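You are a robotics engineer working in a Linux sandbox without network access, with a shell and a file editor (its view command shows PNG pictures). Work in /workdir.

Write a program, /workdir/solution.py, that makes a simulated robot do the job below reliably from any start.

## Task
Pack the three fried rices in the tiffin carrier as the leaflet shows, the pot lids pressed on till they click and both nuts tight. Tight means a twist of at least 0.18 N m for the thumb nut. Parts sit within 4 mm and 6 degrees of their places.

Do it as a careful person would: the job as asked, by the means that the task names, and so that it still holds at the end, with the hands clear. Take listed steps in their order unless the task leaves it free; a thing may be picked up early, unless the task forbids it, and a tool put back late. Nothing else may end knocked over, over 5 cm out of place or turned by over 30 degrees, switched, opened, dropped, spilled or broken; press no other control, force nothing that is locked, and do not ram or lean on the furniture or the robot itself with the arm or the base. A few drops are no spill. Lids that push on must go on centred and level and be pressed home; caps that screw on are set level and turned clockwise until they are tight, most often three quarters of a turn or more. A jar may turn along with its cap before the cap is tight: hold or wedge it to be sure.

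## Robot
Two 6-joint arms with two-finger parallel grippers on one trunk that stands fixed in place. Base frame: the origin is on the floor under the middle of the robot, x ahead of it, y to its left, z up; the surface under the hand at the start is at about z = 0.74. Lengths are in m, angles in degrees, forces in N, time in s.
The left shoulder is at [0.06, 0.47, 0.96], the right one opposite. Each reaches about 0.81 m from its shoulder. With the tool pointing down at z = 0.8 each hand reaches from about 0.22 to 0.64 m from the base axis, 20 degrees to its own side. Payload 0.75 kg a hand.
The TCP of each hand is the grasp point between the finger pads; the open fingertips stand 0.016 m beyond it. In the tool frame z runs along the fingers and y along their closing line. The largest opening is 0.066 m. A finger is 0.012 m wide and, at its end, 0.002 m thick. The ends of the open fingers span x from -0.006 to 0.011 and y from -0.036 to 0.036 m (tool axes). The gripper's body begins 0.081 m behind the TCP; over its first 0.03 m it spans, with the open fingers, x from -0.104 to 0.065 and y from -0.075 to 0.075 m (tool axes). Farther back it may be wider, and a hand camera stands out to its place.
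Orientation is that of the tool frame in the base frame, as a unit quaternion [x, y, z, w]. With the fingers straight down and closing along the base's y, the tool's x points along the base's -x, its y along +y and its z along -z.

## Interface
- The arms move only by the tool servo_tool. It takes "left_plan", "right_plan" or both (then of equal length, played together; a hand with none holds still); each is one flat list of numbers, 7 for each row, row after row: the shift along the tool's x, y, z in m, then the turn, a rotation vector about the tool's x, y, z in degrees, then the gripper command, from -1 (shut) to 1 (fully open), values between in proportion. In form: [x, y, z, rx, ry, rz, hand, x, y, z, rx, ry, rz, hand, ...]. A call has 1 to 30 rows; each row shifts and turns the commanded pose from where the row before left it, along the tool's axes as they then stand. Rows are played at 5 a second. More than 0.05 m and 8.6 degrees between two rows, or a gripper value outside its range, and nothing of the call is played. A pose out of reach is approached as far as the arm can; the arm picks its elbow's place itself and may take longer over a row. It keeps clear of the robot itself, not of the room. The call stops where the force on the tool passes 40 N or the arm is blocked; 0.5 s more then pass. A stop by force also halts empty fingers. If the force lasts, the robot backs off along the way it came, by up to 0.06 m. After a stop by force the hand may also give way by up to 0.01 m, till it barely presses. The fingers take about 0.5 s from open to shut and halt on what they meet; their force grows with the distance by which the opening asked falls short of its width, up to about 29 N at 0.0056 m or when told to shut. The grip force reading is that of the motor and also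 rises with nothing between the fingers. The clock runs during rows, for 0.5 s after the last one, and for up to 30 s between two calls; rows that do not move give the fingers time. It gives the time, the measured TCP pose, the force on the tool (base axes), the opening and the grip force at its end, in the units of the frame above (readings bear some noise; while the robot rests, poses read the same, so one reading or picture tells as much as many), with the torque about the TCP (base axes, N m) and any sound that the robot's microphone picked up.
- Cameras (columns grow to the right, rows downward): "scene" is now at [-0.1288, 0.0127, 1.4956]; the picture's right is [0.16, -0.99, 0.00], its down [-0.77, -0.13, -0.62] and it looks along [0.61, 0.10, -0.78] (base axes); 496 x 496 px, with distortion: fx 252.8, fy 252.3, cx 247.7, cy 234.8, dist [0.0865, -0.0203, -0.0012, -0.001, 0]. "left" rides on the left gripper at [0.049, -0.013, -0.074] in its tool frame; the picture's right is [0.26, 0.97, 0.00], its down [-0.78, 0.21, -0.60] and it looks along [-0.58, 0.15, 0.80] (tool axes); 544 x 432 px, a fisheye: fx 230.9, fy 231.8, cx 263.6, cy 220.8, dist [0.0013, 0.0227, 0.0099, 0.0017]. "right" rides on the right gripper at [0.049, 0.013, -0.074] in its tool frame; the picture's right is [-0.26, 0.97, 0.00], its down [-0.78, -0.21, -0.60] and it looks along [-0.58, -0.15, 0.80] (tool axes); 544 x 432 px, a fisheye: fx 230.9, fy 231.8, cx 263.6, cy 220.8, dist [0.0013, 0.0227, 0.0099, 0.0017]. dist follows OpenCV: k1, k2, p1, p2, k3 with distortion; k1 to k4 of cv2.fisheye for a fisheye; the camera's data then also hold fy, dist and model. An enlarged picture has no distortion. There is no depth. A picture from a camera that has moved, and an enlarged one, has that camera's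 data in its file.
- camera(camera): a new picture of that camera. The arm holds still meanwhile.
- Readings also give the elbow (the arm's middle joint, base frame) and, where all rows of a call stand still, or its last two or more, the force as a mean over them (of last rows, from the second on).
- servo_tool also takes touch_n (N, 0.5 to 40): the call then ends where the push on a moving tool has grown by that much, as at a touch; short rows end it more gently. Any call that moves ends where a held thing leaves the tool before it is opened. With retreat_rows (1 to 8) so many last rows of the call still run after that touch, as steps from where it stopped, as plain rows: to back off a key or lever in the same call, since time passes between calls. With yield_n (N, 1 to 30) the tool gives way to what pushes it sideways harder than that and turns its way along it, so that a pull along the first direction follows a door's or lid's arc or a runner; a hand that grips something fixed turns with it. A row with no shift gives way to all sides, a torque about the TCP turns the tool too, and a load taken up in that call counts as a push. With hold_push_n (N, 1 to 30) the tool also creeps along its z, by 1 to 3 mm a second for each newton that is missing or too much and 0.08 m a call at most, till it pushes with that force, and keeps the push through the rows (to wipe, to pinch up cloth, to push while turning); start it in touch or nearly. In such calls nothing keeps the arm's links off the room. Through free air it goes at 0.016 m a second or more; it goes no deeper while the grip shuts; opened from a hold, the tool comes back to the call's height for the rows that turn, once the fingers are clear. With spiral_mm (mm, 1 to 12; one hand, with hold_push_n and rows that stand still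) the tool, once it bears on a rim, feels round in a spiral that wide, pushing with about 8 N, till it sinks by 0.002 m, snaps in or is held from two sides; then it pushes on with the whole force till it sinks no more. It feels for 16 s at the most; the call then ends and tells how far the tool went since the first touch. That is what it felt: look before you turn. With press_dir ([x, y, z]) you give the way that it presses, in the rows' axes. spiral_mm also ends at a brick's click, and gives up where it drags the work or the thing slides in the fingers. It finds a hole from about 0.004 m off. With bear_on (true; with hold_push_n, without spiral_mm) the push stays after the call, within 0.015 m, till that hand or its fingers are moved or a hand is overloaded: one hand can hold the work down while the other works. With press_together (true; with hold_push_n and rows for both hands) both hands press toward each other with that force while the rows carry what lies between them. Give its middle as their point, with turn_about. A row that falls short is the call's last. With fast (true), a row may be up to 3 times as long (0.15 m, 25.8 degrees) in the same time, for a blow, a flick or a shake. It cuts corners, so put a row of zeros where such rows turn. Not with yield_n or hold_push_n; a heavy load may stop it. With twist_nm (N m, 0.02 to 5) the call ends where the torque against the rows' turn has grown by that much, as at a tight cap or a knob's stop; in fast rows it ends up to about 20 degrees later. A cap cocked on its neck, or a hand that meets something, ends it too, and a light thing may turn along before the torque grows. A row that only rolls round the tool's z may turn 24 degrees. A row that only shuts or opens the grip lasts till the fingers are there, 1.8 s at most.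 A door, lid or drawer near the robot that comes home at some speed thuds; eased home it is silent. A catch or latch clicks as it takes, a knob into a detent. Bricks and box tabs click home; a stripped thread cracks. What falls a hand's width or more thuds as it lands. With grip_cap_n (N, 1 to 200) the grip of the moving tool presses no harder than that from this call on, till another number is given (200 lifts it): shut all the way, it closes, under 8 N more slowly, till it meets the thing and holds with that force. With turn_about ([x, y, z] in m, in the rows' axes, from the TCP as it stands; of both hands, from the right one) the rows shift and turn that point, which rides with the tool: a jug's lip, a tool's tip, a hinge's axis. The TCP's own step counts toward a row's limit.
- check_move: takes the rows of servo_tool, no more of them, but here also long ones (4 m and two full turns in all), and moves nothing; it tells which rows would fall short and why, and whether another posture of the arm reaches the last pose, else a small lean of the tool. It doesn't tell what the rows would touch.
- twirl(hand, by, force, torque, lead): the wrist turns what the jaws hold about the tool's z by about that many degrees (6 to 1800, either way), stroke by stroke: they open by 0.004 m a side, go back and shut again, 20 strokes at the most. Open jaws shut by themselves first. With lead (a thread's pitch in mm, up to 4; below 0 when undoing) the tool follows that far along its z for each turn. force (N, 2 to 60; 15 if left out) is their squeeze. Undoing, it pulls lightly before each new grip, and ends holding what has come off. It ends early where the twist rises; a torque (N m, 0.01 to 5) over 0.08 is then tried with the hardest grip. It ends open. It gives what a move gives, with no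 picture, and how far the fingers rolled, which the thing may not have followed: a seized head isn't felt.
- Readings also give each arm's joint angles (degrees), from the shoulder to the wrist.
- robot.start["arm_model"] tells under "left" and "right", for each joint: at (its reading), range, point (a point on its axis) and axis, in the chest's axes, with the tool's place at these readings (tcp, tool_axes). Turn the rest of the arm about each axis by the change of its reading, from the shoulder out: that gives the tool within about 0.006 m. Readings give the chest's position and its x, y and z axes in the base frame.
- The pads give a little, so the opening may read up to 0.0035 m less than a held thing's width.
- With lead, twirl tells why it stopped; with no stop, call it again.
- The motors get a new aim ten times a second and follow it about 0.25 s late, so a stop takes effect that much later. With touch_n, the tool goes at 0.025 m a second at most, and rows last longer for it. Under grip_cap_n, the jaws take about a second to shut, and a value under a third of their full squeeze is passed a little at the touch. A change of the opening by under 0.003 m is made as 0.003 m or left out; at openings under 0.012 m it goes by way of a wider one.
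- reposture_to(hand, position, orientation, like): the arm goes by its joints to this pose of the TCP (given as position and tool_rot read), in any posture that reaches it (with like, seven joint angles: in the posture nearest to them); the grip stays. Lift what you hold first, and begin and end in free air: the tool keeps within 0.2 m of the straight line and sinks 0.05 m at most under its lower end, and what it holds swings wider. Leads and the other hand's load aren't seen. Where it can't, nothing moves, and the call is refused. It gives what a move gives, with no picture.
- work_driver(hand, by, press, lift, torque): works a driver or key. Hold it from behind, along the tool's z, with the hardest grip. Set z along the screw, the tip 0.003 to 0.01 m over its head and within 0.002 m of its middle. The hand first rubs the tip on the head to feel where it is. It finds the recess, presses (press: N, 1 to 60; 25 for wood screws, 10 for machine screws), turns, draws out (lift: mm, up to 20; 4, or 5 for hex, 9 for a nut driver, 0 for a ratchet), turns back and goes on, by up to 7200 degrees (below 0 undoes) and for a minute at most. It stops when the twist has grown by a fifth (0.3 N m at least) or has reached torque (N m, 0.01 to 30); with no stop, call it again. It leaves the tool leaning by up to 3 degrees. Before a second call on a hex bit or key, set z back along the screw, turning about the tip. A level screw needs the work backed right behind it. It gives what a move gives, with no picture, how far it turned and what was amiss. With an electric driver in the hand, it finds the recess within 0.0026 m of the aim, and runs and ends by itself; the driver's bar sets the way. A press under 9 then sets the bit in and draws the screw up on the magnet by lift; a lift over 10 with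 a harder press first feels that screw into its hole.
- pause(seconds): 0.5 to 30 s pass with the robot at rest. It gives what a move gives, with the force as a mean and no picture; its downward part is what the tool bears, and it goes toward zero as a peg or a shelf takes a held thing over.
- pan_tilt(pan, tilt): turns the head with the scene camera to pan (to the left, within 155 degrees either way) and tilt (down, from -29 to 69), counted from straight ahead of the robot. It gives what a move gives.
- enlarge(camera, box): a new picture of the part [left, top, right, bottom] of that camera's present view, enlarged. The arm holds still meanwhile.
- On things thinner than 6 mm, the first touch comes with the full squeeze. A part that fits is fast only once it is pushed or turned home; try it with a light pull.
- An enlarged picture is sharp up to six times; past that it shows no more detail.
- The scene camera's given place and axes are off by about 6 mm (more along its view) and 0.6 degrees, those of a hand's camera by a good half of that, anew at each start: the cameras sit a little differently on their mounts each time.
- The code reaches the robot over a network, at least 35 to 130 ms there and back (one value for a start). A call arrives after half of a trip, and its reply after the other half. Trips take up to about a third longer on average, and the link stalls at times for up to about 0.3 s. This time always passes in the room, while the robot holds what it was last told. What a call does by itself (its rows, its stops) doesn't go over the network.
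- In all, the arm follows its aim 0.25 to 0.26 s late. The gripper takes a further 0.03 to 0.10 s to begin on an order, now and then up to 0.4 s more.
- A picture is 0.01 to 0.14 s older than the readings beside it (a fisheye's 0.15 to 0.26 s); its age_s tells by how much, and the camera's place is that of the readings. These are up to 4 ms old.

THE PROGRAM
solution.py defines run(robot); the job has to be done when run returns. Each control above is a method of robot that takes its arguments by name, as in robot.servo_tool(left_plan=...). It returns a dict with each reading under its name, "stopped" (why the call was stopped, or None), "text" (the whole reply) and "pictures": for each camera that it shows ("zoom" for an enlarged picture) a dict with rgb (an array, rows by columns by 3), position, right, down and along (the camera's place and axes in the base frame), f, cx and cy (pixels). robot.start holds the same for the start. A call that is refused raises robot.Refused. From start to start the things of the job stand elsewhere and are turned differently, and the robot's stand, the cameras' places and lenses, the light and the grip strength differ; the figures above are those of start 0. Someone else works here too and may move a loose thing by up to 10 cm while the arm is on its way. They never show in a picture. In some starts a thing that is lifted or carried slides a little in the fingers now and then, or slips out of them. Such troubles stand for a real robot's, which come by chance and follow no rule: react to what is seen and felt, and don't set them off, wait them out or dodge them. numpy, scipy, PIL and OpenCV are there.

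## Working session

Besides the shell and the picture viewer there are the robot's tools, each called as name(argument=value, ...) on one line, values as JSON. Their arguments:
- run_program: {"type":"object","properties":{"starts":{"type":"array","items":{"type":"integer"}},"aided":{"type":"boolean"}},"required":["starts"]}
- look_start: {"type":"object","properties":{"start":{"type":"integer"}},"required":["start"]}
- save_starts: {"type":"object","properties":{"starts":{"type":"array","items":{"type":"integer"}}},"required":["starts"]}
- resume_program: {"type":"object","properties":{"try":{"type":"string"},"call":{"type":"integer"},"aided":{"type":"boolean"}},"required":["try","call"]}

Start 0 reads:
time: 0.0
left_position: [0.3014, 0.1866, 1.1117]
left_tool_rot: [0.0, 1.0, 0.005, -0.004]
left_contact_force: [-0.4, -0.2, 1.3]
left_wrist_torque: [0.0, -0.03, 0.04]
left_width: 0.066
left_finger_force: 0.0
left_joint angles: [49.6, 4.0, 0.0, 75.2, 0.0, 101.6, 49.5]
left_elbow: [0.112, 0.409, 1.2554]
right_position: [0.3214, -0.1489, 1.0166]
right_tool_rot: [-0.001, 1.0, -0.004, -0.003]
right_contact_force: [-0.4, -0.6, -1.0]
right_wrist_torque: [0.01, -0.01, 0.01]
right_width: 0.066
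right_finger_force: 0.0
right_joint angles: [50.9, 11.3, 0.0, 83.7, 0.0, 85.6, 50.7]
right_elbow: [0.1342, -0.3789, 1.2421]
chest position: [0.0001, -0.0002, 0.9599]
chest axes: [[1.0, 0.0, 0.0], [0.0, 1.0, 0.0], [0.0, 0.0, 1.0]]
head pan, tilt: [9.3, 51.5]
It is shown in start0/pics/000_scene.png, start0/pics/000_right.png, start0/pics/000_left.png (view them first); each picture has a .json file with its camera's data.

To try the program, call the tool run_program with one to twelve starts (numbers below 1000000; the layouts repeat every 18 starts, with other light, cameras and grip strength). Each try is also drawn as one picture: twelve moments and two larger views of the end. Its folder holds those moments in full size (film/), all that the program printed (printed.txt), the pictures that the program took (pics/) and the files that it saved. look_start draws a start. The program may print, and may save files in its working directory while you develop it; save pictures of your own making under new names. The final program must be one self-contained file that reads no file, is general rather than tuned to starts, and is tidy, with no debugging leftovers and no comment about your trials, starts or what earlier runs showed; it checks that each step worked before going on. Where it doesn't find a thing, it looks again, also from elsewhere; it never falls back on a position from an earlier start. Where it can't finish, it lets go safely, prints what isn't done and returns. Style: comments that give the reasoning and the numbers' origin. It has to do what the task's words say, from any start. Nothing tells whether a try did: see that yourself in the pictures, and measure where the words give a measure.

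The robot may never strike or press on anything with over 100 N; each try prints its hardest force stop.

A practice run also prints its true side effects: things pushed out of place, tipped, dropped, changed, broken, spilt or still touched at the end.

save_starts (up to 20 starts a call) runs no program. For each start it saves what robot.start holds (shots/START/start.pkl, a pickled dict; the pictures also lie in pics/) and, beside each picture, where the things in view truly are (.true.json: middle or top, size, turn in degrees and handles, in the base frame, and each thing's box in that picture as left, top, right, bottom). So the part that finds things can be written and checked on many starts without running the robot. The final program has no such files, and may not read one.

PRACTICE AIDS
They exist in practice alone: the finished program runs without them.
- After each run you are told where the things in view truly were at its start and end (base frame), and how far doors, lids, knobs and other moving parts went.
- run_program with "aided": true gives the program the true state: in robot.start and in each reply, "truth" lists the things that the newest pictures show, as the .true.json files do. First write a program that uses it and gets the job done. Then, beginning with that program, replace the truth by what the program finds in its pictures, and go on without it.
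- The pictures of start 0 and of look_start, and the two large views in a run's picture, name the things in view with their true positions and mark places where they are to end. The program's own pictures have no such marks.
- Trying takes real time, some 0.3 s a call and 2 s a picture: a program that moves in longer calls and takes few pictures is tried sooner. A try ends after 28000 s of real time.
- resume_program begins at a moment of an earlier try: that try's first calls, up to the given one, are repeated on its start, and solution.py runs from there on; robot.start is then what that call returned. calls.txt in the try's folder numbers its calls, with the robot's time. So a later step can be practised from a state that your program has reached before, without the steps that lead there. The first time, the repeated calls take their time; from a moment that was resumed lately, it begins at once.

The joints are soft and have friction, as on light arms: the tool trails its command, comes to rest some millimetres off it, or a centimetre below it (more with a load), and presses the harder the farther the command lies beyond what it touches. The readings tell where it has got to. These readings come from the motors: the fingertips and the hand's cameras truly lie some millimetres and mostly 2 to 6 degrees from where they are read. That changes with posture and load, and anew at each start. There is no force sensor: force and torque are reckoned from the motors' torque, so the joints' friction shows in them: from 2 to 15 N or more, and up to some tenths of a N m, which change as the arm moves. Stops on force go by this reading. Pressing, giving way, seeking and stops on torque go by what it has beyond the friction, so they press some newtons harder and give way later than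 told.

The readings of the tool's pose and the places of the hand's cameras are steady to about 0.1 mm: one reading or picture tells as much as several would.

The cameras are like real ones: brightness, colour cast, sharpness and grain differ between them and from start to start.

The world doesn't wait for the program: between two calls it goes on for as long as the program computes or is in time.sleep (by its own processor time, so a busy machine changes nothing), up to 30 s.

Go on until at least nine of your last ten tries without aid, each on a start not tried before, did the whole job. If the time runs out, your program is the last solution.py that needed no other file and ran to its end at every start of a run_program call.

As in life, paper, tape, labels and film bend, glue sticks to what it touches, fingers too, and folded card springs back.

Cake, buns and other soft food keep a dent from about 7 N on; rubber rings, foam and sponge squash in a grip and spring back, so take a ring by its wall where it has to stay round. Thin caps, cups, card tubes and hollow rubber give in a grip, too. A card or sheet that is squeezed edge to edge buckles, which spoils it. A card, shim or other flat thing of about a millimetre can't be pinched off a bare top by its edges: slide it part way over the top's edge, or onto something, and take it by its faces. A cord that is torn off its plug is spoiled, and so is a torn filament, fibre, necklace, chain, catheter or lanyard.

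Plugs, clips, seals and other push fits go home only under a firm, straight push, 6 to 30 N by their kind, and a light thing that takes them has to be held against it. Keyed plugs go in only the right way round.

```bash
cd /workdir; ls -laR . | head -50; cat start0/pics/*.json; nproc; free -g; python3 -c "import cv2, scipy, numpy, sys; print(cv2.__version__, scipy.__version__, numpy.__version__, sys.version)"
```

```text
.:
total 16
drwxr-xr-x  4 agent agent 4096 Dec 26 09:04 .
drwxr-xr-x 22 root  root  4096 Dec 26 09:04 ..
drwxr-xr-x  2 agent agent 4096 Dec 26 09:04 pics
drwxr-xr-x  3 agent agent 4096 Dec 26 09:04 start0

./pics:
total 8
drwxr-xr-x 2 agent agent 4096 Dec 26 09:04 .
drwxr-xr-x 4 agent agent 4096 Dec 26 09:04 ..

./start0:
total 12
drwxr-xr-x 3 agent agent 4096 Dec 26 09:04 .
drwxr-xr-x 4 agent agent 4096 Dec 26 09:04 ..
drwxr-xr-x 2 agent agent 4096 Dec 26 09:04 pics

./start0/pics:
total 1084
drwxr-xr-x 2 agent agent   4096 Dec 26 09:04 .
drwxr-xr-x 3 agent agent   4096 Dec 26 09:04 ..
-rw-r--r-- 1 agent agent    272 Jan  1  1970 000_left.json
-rw-r--r-- 1 agent agent 322067 Jan  1  1970 000_left.png
-rw-r--r-- 1 agent agent    274 Jan  1  1970 000_right.json
-rw-r--r-- 1 agent agent 391441 Jan  1  1970 000_right.png
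-rw-r--r-- 1 agent agent    278 Jan  1  1970 000_scene.json
-rw-r--r-- 1 agent agent 371291 Jan  1  1970 000_scene.png
{"position": [0.2538, 0.1727, 1.1857], "right": [-0.2571, 0.9663, 0.0126], "down": [0.7797, 0.1996, 0.5934], "along": [0.571, 0.1623, -0.8048], "f": 230.9, "cx": 263.6, "cy": 220.8, "fy": 231.8, "dist": [0.0013, 0.0227, 0.0099, 0.0017], "model": "fisheye", "age_s": 0.185}{"position": [0.272, -0.1356, 1.0908], "right": [0.252, 0.9677, -0.0086], "down": [0.7803, -0.1979, 0.5933], "along": [0.5724, -0.1562, -0.8049], "f": 230.9, "cx": 263.6, "cy": 220.8, "fy": 231.8, "dist": [0.0013, 0.0227, 0.0099, 0.0017], "model": "fisheye", "age_s": 0.173}{"position": [-0.1288, 0.0127, 1.4956], "right": [0.1611, -0.9869, 0.0], "down": [-0.7724, -0.1261, -0.6225], "along": [0.6143, 0.1003, -0.7826], "f": 252.8, "cx": 247.7, "cy": 234.8, "fy": 252.3, "dist": [0.0865, -0.0203, -0.0012, -0.001, 0], "model": "radial", "age_s": 0.115}2
               total        used        free      shared  buff/cache   available
Mem:               3           0           3           0           0           3
Swap:              0           0           0
4.12.0 1.16.1 2.3.5 3.13.15 (main, Aug  5 2026, 12:25:43) [GCC 15.3.0]
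```

View /workdir/start0/pics/000_scene.png

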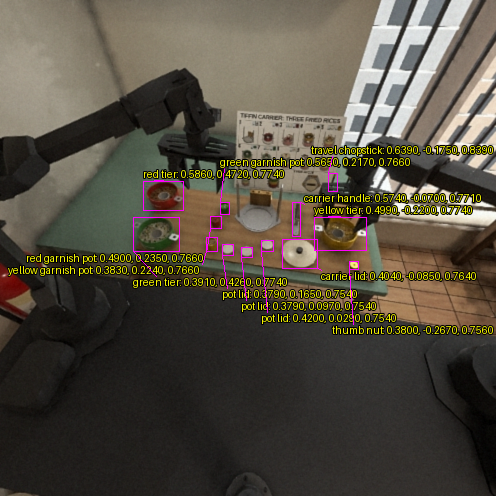

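View /workdir/start0/pics/000_right.png

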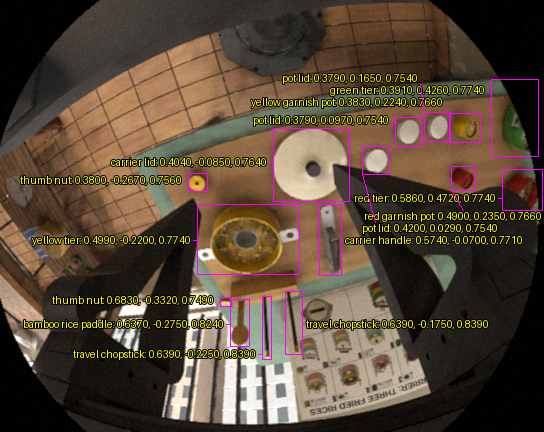

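View /workdir/start0/pics/000_left.png

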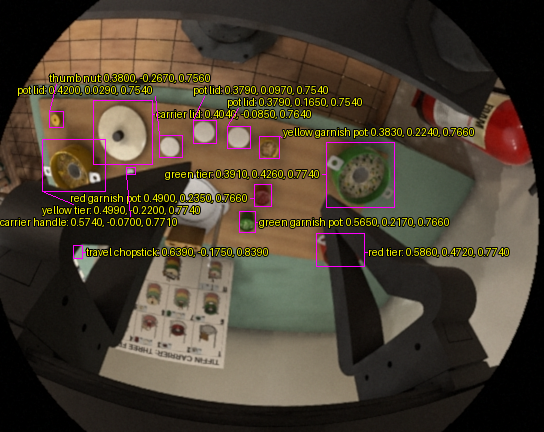

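save_starts(starts=[0,1,2,3,4,5,6,7,8,9,10,11,12,13,14,15,16,17])

```text
shots/0: start.pkl, pics/000_scene.true.json, pics/000_right.true.json, pics/000_left.true.json
shots/1: start.pkl, pics/000_scene.true.json, pics/000_right.true.json, pics/000_left.true.json
shots/2: start.pkl, pics/000_scene.true.json, pics/000_right.true.json, pics/000_left.true.json
shots/3: start.pkl, pics/000_scene.true.json, pics/000_right.true.json, pics/000_left.true.json
shots/4: start.pkl, pics/000_scene.true.json, pics/000_right.true.json, pics/000_left.true.json
shots/5: start.pkl, pics/000_scene.true.json, pics/000_right.true.json, pics/000_left.true.json
shots/6: start.pkl, pics/000_scene.true.json, pics/000_right.true.json, pics/000_left.true.json
shots/7: start.pkl, pics/000_scene.true.json, pics/000_right.true.json, pics/000_left.true.json
shots/8: start.pkl, pics/000_scene.true.json, pics/000_right.true.json, pics/000_left.true.json
shots/9: start.pkl, pics/000_scene.true.json, pics/000_right.true.json, pics/000_left.true.json
shots/10: start.pkl, pics/000_scene.true.json, pics/000_right.true.json, pics/000_left.true.json
shots/11: start.pkl, pics/000_scene.true.json, pics/000_right.true.json, pics/000_left.true.json
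shots/12: start.pkl, pics/000_scene.true.json, pics/000_right.true.json, pics/000_left.true.json
shots/13: start.pkl, pics/000_scene.true.json, pics/000_right.true.json, pics/000_left.true.json
shots/14: start.pkl, pics/000_scene.true.json, pics/000_right.true.json, pics/000_left.true.json
shots/15: start.pkl, pics/000_scene.true.json, pics/000_right.true.json, pics/000_left.true.json
shots/16: start.pkl, pics/000_scene.true.json, pics/000_right.true.json, pics/000_left.true.json
shots/17: start.pkl, pics/000_scene.true.json, pics/000_right.true.json, pics/000_left.true.json
```

```bash
cd /workdir; cat > solution.py <<'E'
import numpy as np, pickle
from PIL import Image
def run(robot):
    s=robot.start
    print({k:v for k,v in s.items() if k not in('pictures',)})
    for i,b in enumerate([[225,100,355,230],[236,108,296,168],[290,108,350,168],[236,150,296,210],[290,150,350,210],[215,170,305,260],[120,170,220,270],[280,170,380,280]]):
        r=robot.enlarge(camera='scene',box=b)
        print(r['text'])
        print({k:(v if k!='rgb' else v.shape) for k,v in r['pictures']['zoom'].items()})
E
```

```text
(no output)
```

run_program(starts=[0], aided=true)

```text
start 0: the program ran to its end; ended at 1 s after 8 calls; force stops 0; side effects: none; picture: runs/002_start0/film.png
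truly, at the start (base frame, m): red tier middle [0.586, 0.472, 0.774], turned 73.0 degrees; red garnish pot middle [0.49, 0.235, 0.766], turned -166.0 degrees; yellow tier middle [0.499, -0.22, 0.774], turned -90.0 degrees; yellow garnish pot middle [0.383, 0.224, 0.766], turned 116.0 degrees; green tier middle [0.391, 0.426, 0.774], turned 78.0 degrees; green garnish pot middle [0.565, 0.217, 0.766], turned -128.0 degrees; carrier lid middle [0.404, -0.085, 0.764], turned -90.0 degrees; carrier handle middle [0.574, -0.07, 0.771], turned 0.0 degrees; travel chopstick middle [0.639, -0.175, 0.839], turned -90.0 degrees; travel chopstick middle [0.639, -0.225, 0.839], turned -90.0 degrees; bamboo rice paddle middle [0.637, -0.275, 0.824], turned -90.0 degrees; pot lid middle [0.379, 0.165, 0.754], turned -90.0 degrees; pot lid middle [0.379, 0.097, 0.754], turned -90.0 degrees; pot lid middle [0.42, 0.029, 0.754], turned 111.0 degrees; thumb nut middle [0.38, -0.267, 0.756], turned 1.0 degrees; thumb nut middle [0.683, -0.332, 0.749], turned 151.0 degrees
truly, at the end (base frame, m): red tier middle [0.586, 0.472, 0.774], turned 73.0 degrees; red garnish pot middle [0.49, 0.235, 0.766], turned -166.0 degrees; yellow tier middle [0.499, -0.22, 0.774], turned -90.0 degrees; yellow garnish pot middle [0.383, 0.224, 0.766], turned 116.0 degrees; green tier middle [0.391, 0.426, 0.774], turned 78.0 degrees; green garnish pot middle [0.565, 0.217, 0.766], turned -128.0 degrees; carrier lid middle [0.404, -0.085, 0.764], turned -90.0 degrees; carrier handle middle [0.574, -0.07, 0.771], turned 0.0 degrees; travel chopstick middle [0.639, -0.175, 0.839], turned -90.0 degrees; travel chopstick middle [0.639, -0.225, 0.839], turned -90.0 degrees; bamboo rice paddle middle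 [0.637, -0.275, 0.824], turned -90.0 degrees; pot lid middle [0.379, 0.165, 0.754], turned -90.0 degrees; pot lid middle [0.379, 0.097, 0.754], turned -90.0 degrees; pot lid middle [0.42, 0.029, 0.754], turned 111.0 degrees; thumb nut middle [0.38, -0.267, 0.756], turned 1.0 degrees; thumb nut middle [0.683, -0.332, 0.749], turned 151.0 degrees
-0.0025, 1.0, -0.008], [-0.0068, -0.008, -0.9999]]}}}
3.86 times; it has an f, cx and cy of its own
{'position': array([-0.1288,  0.0127,  1.4956]), 'right': array([ 0.1611, -0.9869,  0.    ]), 'down': array([-0.7724, -0.1261, -0.6225]), 'along': array([ 0.6143,  0.1003, -0.7826]), 'f': 975.1, 'cx': 87.4, 'cy': 511.2, 'age_s': 0.094, 'rgb': (496, 496, 3)}
8.34 times; it has an f, cx and cy of its own
{'position': array([-0.1288,  0.0127,  1.4956]), 'right': array([ 0.1611, -0.9869,  0.    ]), 'down': array([-0.7724, -0.1261, -0.6225]), 'along': array([ 0.6143,  0.1003, -0.7826]), 'f': 2108.0, 'cx': 96.9, 'cy': 1043.0, 'age_s': 0.121, 'rgb': (496, 496, 3)}
8.39 times; it has an f, cx and cy of its own
{'position': array([-0.1288,  0.0127,  1.4956]), 'right': array([ 0.1611, -0.9869,  0.    ]), 'down': array([-0.7724, -0.1261, -0.6225]), 'along': array([ 0.6143,  0.1003, -0.7826]), 'f': 2122.2, 'cx': -347.7, 'cy': 1044.7, 'age_s': 0.101, 'rgb': (496, 496, 3)}
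8.29 times; it has an f, cx and cy of its own
{'position': array([-0.1288,  0.0127,  1.4956]), 'right': array([ 0.1611, -0.9869,  0.    ]), 'down': array([-0.7724, -0.1261, -0.6225]), 'along': array([ 0.6143,  0.1003, -0.7826]), 'f': 2096.8, 'cx': 97.0, 'cy': 699.3, 'age_s': 0.094, 'rgb': (496, 496, 3)}
8.34 times; it has an f, cx and cy of its own
{'position': array([-0.1288,  0.0127,  1.4956]), 'right': array([ 0.1611, -0.9869,  0.    ]), 'down': array([-0.7724, -0.1261, -0.6225]), 'along': array([ 0.6143,  0.1003, -0.7826]), 'f': 2108.0, 'cx': -347.4, 'cy': 699.7, 'age_s': 0.12, 'rgb': (496, 496, 3)}
5.53 times; it has an f, cx and cy of its own
{'position': array([-0.1288,  0.0127,  1.4956]), 'right': array([ 0.1611, -0.9869,  0.    ]), 'down': array([-0.7724, -0.1261, -0.6225]), 'along': array([ 0.6143,  0.1003, -0.7826]), 'f': 1397.2, 'cx': 180.3, 'cy': 356.4, 'age_s': 0.09, 'rgb': (496, 496, 3)}
4.98 times; it has an f, cx and cy of its own
{'position': array([-0.1288,  0.0127,  1.4956]), 'right': array([ 0.1611, -0.9869,  0.    ]), 'down': array([-0.7724, -0.1261, -0.6225]), 'along': array([ 0.6143,  0.1003, -0.7826]), 'f': 1258.8, 'cx': 627.5, 'cy': 320.6, 'age_s': 0.093, 'rgb': (496, 496, 3)}
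4.53 times; it has an f, cx and cy of its own
{'position': array([-0.1288,  0.0127,  1.4956]), 'right': array([ 0.1611, -0.9869,  0.    ]), 'down': array([-0.7724, -0.1261, -0.6225]), 'along': array([ 0.6143,  0.1003, -0.7826]), 'f': 1144.4, 'cx': -118.3, 'cy': 291.5, 'age_s': 0.12, 'rgb': (496, 496, 3)}
```

```bash
cd /workdir; ls runs runs/* runs/*/pics; cat runs/002_start0/printed.txt | head -c 9000; cat runs/002_start0/calls.txt; cat shots/0/pics/000_scene.true.json
```

```text
runs:
002_start0

runs/002_start0:
calls.txt
film
film.png
pics
printed.txt
solution.py

runs/002_start0/pics:
000_left.json
000_left.png
000_right.json
000_right.png
000_scene.json
000_scene.png
001_zoom.json
001_zoom.png
002_zoom.json
002_zoom.png
003_zoom.json
003_zoom.png
004_zoom.json
004_zoom.png
005_zoom.json
005_zoom.png
006_zoom.json
006_zoom.png
007_zoom.json
007_zoom.png
008_zoom.json
008_zoom.png
{'stopped': None, 'text': 'time: 0.0\nleft_position: [0.3014, 0.1866, 1.1117]\nleft_tool_rot: [0.0, 1.0, 0.005, -0.004]\nleft_contact_force: [-0.4, -0.2, 1.3]\nleft_wrist_torque: [0.0, -0.03, 0.04]\nleft_width: 0.066\nleft_finger_force: 0.0\nleft_joint angles: [49.6, 4.0, 0.0, 75.2, 0.0, 101.6, 49.5]\nleft_elbow: [0.112, 0.409, 1.2554]\nright_position: [0.3214, -0.1489, 1.0166]\nright_tool_rot: [-0.001, 1.0, -0.004, -0.003]\nright_contact_force: [-0.4, -0.6, -1.0]\nright_wrist_torque: [0.01, -0.01, 0.01]\nright_width: 0.066\nright_finger_force: 0.0\nright_joint angles: [50.9, 11.3, 0.0, 83.7, 0.0, 85.6, 50.7]\nright_elbow: [0.1342, -0.3789, 1.2421]\nchest position: [0.0001, -0.0002, 0.9599]\nchest axes: [[1.0, 0.0, 0.0], [0.0, 1.0, 0.0], [0.0, 0.0, 1.0]]\nhead pan, tilt: [9.3, 51.5]', 'time': 0.0, 'left_position': [0.3014, 0.1866, 1.1117], 'left_tool_rot': [0.0, 1.0, 0.005, -0.004], 'left_contact_force':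 [-0.4, -0.2, 1.3], 'left_wrist_torque': [0.0, -0.03, 0.04], 'left_width': 0.066, 'left_finger_force': 0.0, 'left_joint angles': [49.6, 4.0, 0.0, 75.2, 0.0, 101.6, 49.5], 'left_elbow': [0.112, 0.409, 1.2554], 'right_position': [0.3214, -0.1489, 1.0166], 'right_tool_rot': [-0.001, 1.0, -0.004, -0.003], 'right_contact_force': [-0.4, -0.6, -1.0], 'right_wrist_torque': [0.01, -0.01, 0.01], 'right_width': 0.066, 'right_finger_force': 0.0, 'right_joint angles': [50.9, 11.3, 0.0, 83.7, 0.0, 85.6, 50.7], 'right_elbow': [0.1342, -0.3789, 1.2421], 'chest position': [0.0001, -0.0002, 0.9599], 'chest axes': [[1.0, 0.0, 0.0], [0.0, 1.0, 0.0], [0.0, 0.0, 1.0]], 'head pan, tilt': [9.3, 51.5], 'truth': [{'name': 'red tier', 'centre': [0.586, 0.472, 0.774], 'size': [0.178, 0.12, 0.05], 'yaw': 73.0, 'tilt': 0, 'foot_top_z': [0.749, 0.799]}, {'name': 'red garnish pot', 'centre': [0.49, 0.235, 0.766], 'size': [0.036, 0.036, 0.034], 'yaw': -166.0, 'tilt': 0, 'foot_top_z': [0.749, 0.783]}, {'name': 'yellow tier', 'centre': [0.499, -0.22, 0.774], 'size': [0.178, 0.12, 0.05], 'yaw': -90.0, 'tilt': 0, 'foot_top_z': [0.749, 0.799]}, {'name': 'yellow garnish pot', 'centre': [0.383, 0.224, 0.766], 'size': [0.036, 0.036, 0.034], 'yaw': 116.0, 'tilt': 0, 'foot_top_z': [0.749, 0.783]}, {'name': 'green tier', 'centre': [0.391, 0.426, 0.774], 'size': [0.178, 0.12, 0.05], 'yaw': 78.0, 'tilt': 0, 'foot_top_z': [0.749, 0.799]}, {'name': 'green garnish pot', 'centre': [0.565, 0.217, 0.766], 'size': [0.036, 0.036, 0.034], 'yaw': -128.0, 'tilt': 0, 'foot_top_z': [0.749, 0.783]}, {'name': 'carrier lid', 'centre': [0.404, -0.085, 0.764], 'size': [0.12, 0.12, 0.03], 'yaw': -90.0, 'tilt': 0, 'foot_top_z': [0.749, 0.779]}, {'name': 'carrier handle', 'centre': [0.574, -0.07, 0.771], 'size': [0.178, 0.022, 0.045], 'yaw':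 0.0, 'tilt': 0, 'foot_top_z': [0.749, 0.794]}, {'name': 'travel chopstick', 'centre': [0.639, -0.175, 0.839], 'size': [0.007, 0.007, 0.18], 'yaw': -90.0, 'tilt': 0, 'foot_top_z': [0.749, 0.929]}, {'name': 'travel chopstick', 'centre': [0.639, -0.225, 0.839], 'size': [0.007, 0.007, 0.18], 'yaw': -90.0, 'tilt': 0, 'foot_top_z': [0.749, 0.929]}, {'name': 'bamboo rice paddle', 'centre': [0.637, -0.275, 0.824], 'size': [0.034, 0.004, 0.151], 'yaw': -90.0, 'tilt': 1, 'foot_top_z': [0.749, 0.9]}, {'name': 'pot lid', 'centre': [0.379, 0.165, 0.754], 'size': [0.042, 0.042, 0.01], 'yaw': -90.0, 'tilt': 0, 'foot_top_z': [0.749, 0.759]}, {'name': 'pot lid', 'centre': [0.379, 0.097, 0.754], 'size': [0.042, 0.042, 0.01], 'yaw': -90.0, 'tilt': 0, 'foot_top_z': [0.749, 0.759]}, {'name': 'pot lid', 'centre': [0.42, 0.029, 0.754], 'size': [0.042, 0.042, 0.01], 'yaw': 111.0, 'tilt': 0, 'foot_top_z': [0.749, 0.759]}, {'name': 'thumb nut', 'centre': [0.38, -0.267, 0.756], 'size': [0.027, 0.027, 0.014], 'yaw': 1.0, 'tilt': 0, 'foot_top_z': [0.749, 0.763]}, {'name': 'thumb nut', 'centre': [0.683, -0.332, 0.749], 'size': [0.027, 0.027, 0.014], 'yaw': 151.0, 'tilt': 15, 'foot_top_z': [0.738, 0.76]}], 'arm_model': {'left': {'at': [49.59, 3.99, 0.0, 75.18, -0.01, 101.59, 49.53], 'range': [[-175.0, 175.0], [-104.0, 70.0], [0.0, 0.0], [2.0, 178.0], [-175.0, 175.0], [-105.0, 126.0], [-175.0, 175.0]], 'point': [[0.06, 0.47, -0.048], [0.06, 0.47, 0.0], [0.06, 0.47, 0.0], [0.1121, 0.4089, 0.2951], [0.2394, 0.2593, 0.3327], [0.3031, 0.1845, 0.3514], [0.3022, 0.1856, 0.2467]], 'axis': [[0.0, 0.0, -1.0], [0.7614, 0.6483, 0.0], [0.0, 0.0, 0.0], [0.7614, 0.6483, 0.0], [-0.6367, 0.7479, -0.1877], [0.7614, 0.6483, 0.0002], [0.0086, -0.0104, 0.9999]], 'slides': [False, False, False, False, False, False, False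], 'tcp': [0.3014, 0.1866, 0.1517], 'tool_axes': [[-1.0, 0.0002, 0.0078], [0.0003, 0.9999, 0.0104], [-0.0078, 0.0104, -0.9999]]}, 'right': {'at': [50.87, 11.32, 0.0, 83.67, 0.05, 85.64, 50.67], 'range': [[-175.0, 175.0], [-104.0, 70.0], [0.0, 0.0], [2.0, 178.0], [-175.0, 175.0], [-105.0, 126.0], [-175.0, 175.0]], 'point': [[0.06, -0.47, -0.0481], [0.06, -0.47, 0.0], [0.06, -0.47, 0.0], [0.134, -0.379, 0.2825], [0.2598, -0.2245, 0.2651], [0.3226, -0.1472, 0.2564], [0.3218, -0.148, 0.1516]], 'axis': [[0.0, 0.0, 1.0], [-0.7757, 0.6311, 0.0], [0.0, 0.0, 0.0], [-0.7757, 0.6311, 0.0], [0.6287, 0.7727, -0.087], [-0.7756, 0.6312, 0.0009], [-0.0076, -0.008, -0.9999]], 'slides': [False, False, False, False, False, False, False], 'tcp': [0.3212, -0.1488, 0.0566], 'tool_axes': [[-1.0, -0.0025, 0.0068], [-0.0025, 1.0, -0.008], [-0.0068, -0.008, -0.9999]]}}}
3.86 times; it has an f, cx and cy of its own
{'position': array([-0.1288,  0.0127,  1.4956]), 'right': array([ 0.1611, -0.9869,  0.    ]), 'down': array([-0.7724, -0.1261, -0.6225]), 'along': array([ 0.6143,  0.1003, -0.7826]), 'f': 975.1, 'cx': 87.4, 'cy': 511.2, 'age_s': 0.094, 'rgb': (496, 496, 3)}
8.34 times; it has an f, cx and cy of its own
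{'position': array([-0.1288,  0.0127,  1.4956]), 'right': array([ 0.1611, -0.9869,  0.    ]), 'down': array([-0.7724, -0.1261, -0.6225]), 'along': array([ 0.6143,  0.1003, -0.7826]), 'f': 2108.0, 'cx': 96.9, 'cy': 1043.0, 'age_s': 0.121, 'rgb': (496, 496, 3)}
8.39 times; it has an f, cx and cy of its own
{'position': array([-0.1288,  0.0127,  1.4956]), 'right': array([ 0.1611, -0.9869,  0.    ]), 'down': array([-0.7724, -0.1261, -0.6225]), 'along': array([ 0.6143,  0.1003, -0.7826]), 'f': 2122.2, 'cx': -347.7, 'cy': 1044.7, 'age_s': 0.101, 'rgb': (496, 496, 3)}
8.29 times; it has an f, cx and cy of its own
{'position': array([-0.1288,  0.0127,  1.4956]), 'right': array([ 0.1611, -0.9869,  0.    ]), 'down': array([-0.7724, -0.1261, -0.6225]), 'along': array([ 0.6143,  0.1003, -0.7826]), 'f': 2096.8, 'cx': 97.0, 'cy': 699.3, 'age_s': 0.094, 'rgb': (496, 496, 3)}
8.34 times; it has an f, cx and cy of its own
{'position': array([-0.1288,  0.0127,  1.4956]), 'right': array([ 0.1611, -0.9869,  0.    ]), 'down': array([-0.7724, -0.1261, -0.6225]), 'along': array([ 0.6143,  0.1003, -0.7826]), 'f': 2108.0, 'cx': -347.4, 'cy': 699.7, 'age_s': 0.12, 'rgb': (496, 496, 3)}
5.53 times; it has an f, cx and cy of its own
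{'position': array([-0.1288,  0.0127,  1.4956]), 'right': array([ 0.1611, -0.9869,  0.    ]), 'down': array([-0.7724, -0.1261, -0.6225]), 'along': array([ 0.6143,  0.1003, -0.7826]), 'f': 1397.2, 'cx': 180.3, 'cy': 356.4, 'age_s': 0.09, 'rgb': (496, 496, 3)}
4.98 times; it has an f, cx and cy of its own
{'position': array([-0.1288,  0.0127,  1.4956]), 'right': array([ 0.1611, -0.9869,  0.    ]), 'down': array([-0.7724, -0.1261, -0.6225]), 'along': array([ 0.6143,  0.1003, -0.7826]), 'f': 1258.8, 'cx': 627.5, 'cy': 320.6, 'age_s': 0.093, 'rgb': (496, 496, 3)}
4.53 times; it has an f, cx and cy of its own
{'position': array([-0.1288,  0.0127,  1.4956]), 'right': array([ 0.1611, -0.9869,  0.    ]), 'down': array([-0.7724, -0.1261, -0.6225]), 'along': array([ 0.6143,  0.1003, -0.7826]), 'f': 1144.4, 'cx': -118.3, 'cy': 291.5, 'age_s': 0.12, 'rgb': (496, 496, 3)}
1 0.1 s enlarge
2 0.1 s enlarge
3 0.2 s enlarge
4 0.3 s enlarge
5 0.3 s enlarge
6 0.4 s enlarge
7 0.5 s enlarge
8 0.5 s enlarge
{"time_s": 0.0, "things": [{"name": "red tier", "centre": [0.586, 0.472, 0.774], "size": [0.178, 0.12, 0.05], "yaw": 73.0, "tilt": 0, "foot_top_z": [0.749, 0.799], "box": [143, 181, 183, 210]}, {"name": "red garnish pot", "centre": [0.49, 0.235, 0.766], "size": [0.036, 0.036, 0.034], "yaw": -166.0, "tilt": 0, "foot_top_z": [0.749, 0.783], "box": [210, 216, 221, 228]}, {"name": "yellow tier", "centre": [0.499, -0.22, 0.774], "size": [0.178, 0.12, 0.05], "yaw": -90.0, "tilt": 0, "foot_top_z": [0.749, 0.799], "box": [314, 217, 366, 250]}, {"name": "yellow garnish pot", "centre": [0.383, 0.224, 0.766], "size": [0.036, 0.036, 0.034], "yaw": 116.0, "tilt": 0, "foot_top_z": [0.749, 0.783], "box": [206, 237, 217, 251]}, {"name": "green tier", "centre": [0.391, 0.426, 0.774], "size": [0.178, 0.12, 0.05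], "yaw": 78.0, "tilt": 0, "foot_top_z": [0.749, 0.799], "box": [133, 217, 179, 251]}, {"name": "green garnish pot", "centre": [0.565, 0.217, 0.766], "size": [0.036, 0.036, 0.034], "yaw": -128.0, "tilt": 0, "foot_top_z": [0.749, 0.783], "box": [220, 202, 229, 214]}, {"name": "carrier lid", "centre": [0.404, -0.085, 0.764], "size": [0.12, 0.12, 0.03], "yaw": -90.0, "tilt": 0, "foot_top_z": [0.749, 0.779], "box": [282, 239, 317, 268]}, {"name": "carrier handle", "centre": [0.574, -0.07, 0.771], "size": [0.178, 0.022, 0.045], "yaw": 0.0, "tilt": 0, "foot_top_z": [0.749, 0.794], "box": [292, 202, 300, 236]}, {"name": "travel chopstick", "centre": [0.639, -0.175, 0.839], "size": [0.007, 0.007, 0.18], "yaw": -90.0, "tilt": 0, "foot_top_z": [0.749, 0.929], "box": [328, 173, 337, 191]}, {"name": "travel chopstick", "centre": [0.639, -0.225, 0.839], "size": [0.007, 0.007, 0.18], "yaw": -90.0, "tilt": 0, "foot_top_z": [0.749, 0.929]}, {"name": "bamboo rice paddle", "centre": [0.637, -0.275, 0.824], "size": [0.034, 0.004, 0.151], "yaw": -90.0, "tilt": 1, "foot_top_z": [0.749, 0.9]}, {"name": "pot lid", "centre": [0.379, 0.165, 0.754], "size": [0.042, 0.042, 0.01], "yaw": -90.0, "tilt": 0, "foot_top_z": [0.749, 0.759], "box": [222, 244, 233, 255]}, {"name": "pot lid", "centre": [0.379, 0.097, 0.754], "size": [0.042, 0.042, 0.01], "yaw": -90.0, "tilt": 0, "foot_top_z": [0.749, 0.759], "box": [241, 247, 252, 257]}, {"name": "pot lid", "centre": [0.42, 0.029, 0.754], "size": [0.042, 0.042, 0.01], "yaw": 111.0, "tilt": 0, "foot_top_z": [0.749, 0.759], "box": [261, 240, 273, 251]}, {"name": "thumb nut", "centre": [0.38, -0.267, 0.756], "size": [0.027, 0.027, 0.014], "yaw": 1.0, "tilt": 0, "foot_top_z": [0.749, 0.763], "box": [349, 261, 358, 269]}, {"name": "thumb nut", "centre": [0.683,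 -0.332, 0.749], "size": [0.027, 0.027, 0.014], "yaw": 151.0, "tilt": 15, "foot_top_z": [0.738, 0.76]}]}
```

```bash
cd /workdir; mkdir -p tmp; cat > mont.py <<'E'
import sys
from PIL import Image, ImageDraw
def mont(files,out,cols=2,scale=1.0,label=True):
    ims=[Image.open(f).convert('RGB') for f in files]
    w=int(max(i.width for i in ims)*scale);h=int(max(i.height for i in ims)*scale)
    rows=(len(ims)+cols-1)//cols
    M=Image.new('RGB',(w*cols,h*rows))
    for k,i in enumerate(ims):
        i=i.resize((int(i.width*scale),int(i.height*scale)),Image.LANCZOS)
        if label: ImageDraw.Draw(i).text((3,3),'/'.join(files[k].split('/')[-3::2]),fill=(0,255,255))
        M.paste(i,((k%cols)*w,(k//cols)*h))
    M.save(out)
if __name__=='__main__':
    mont(sys.argv[4:],sys.argv[1],int(sys.argv[2]),float(sys.argv[3]))
E
python3 mont.py tmp/a.png 2 1.3 runs/002_start0/pics/00[2345]_zoom.png; python3 mont.py tmp/b.png 2 1.3 runs/002_start0/pics/00[1678]_zoom.png
```

```text
(no output)
```

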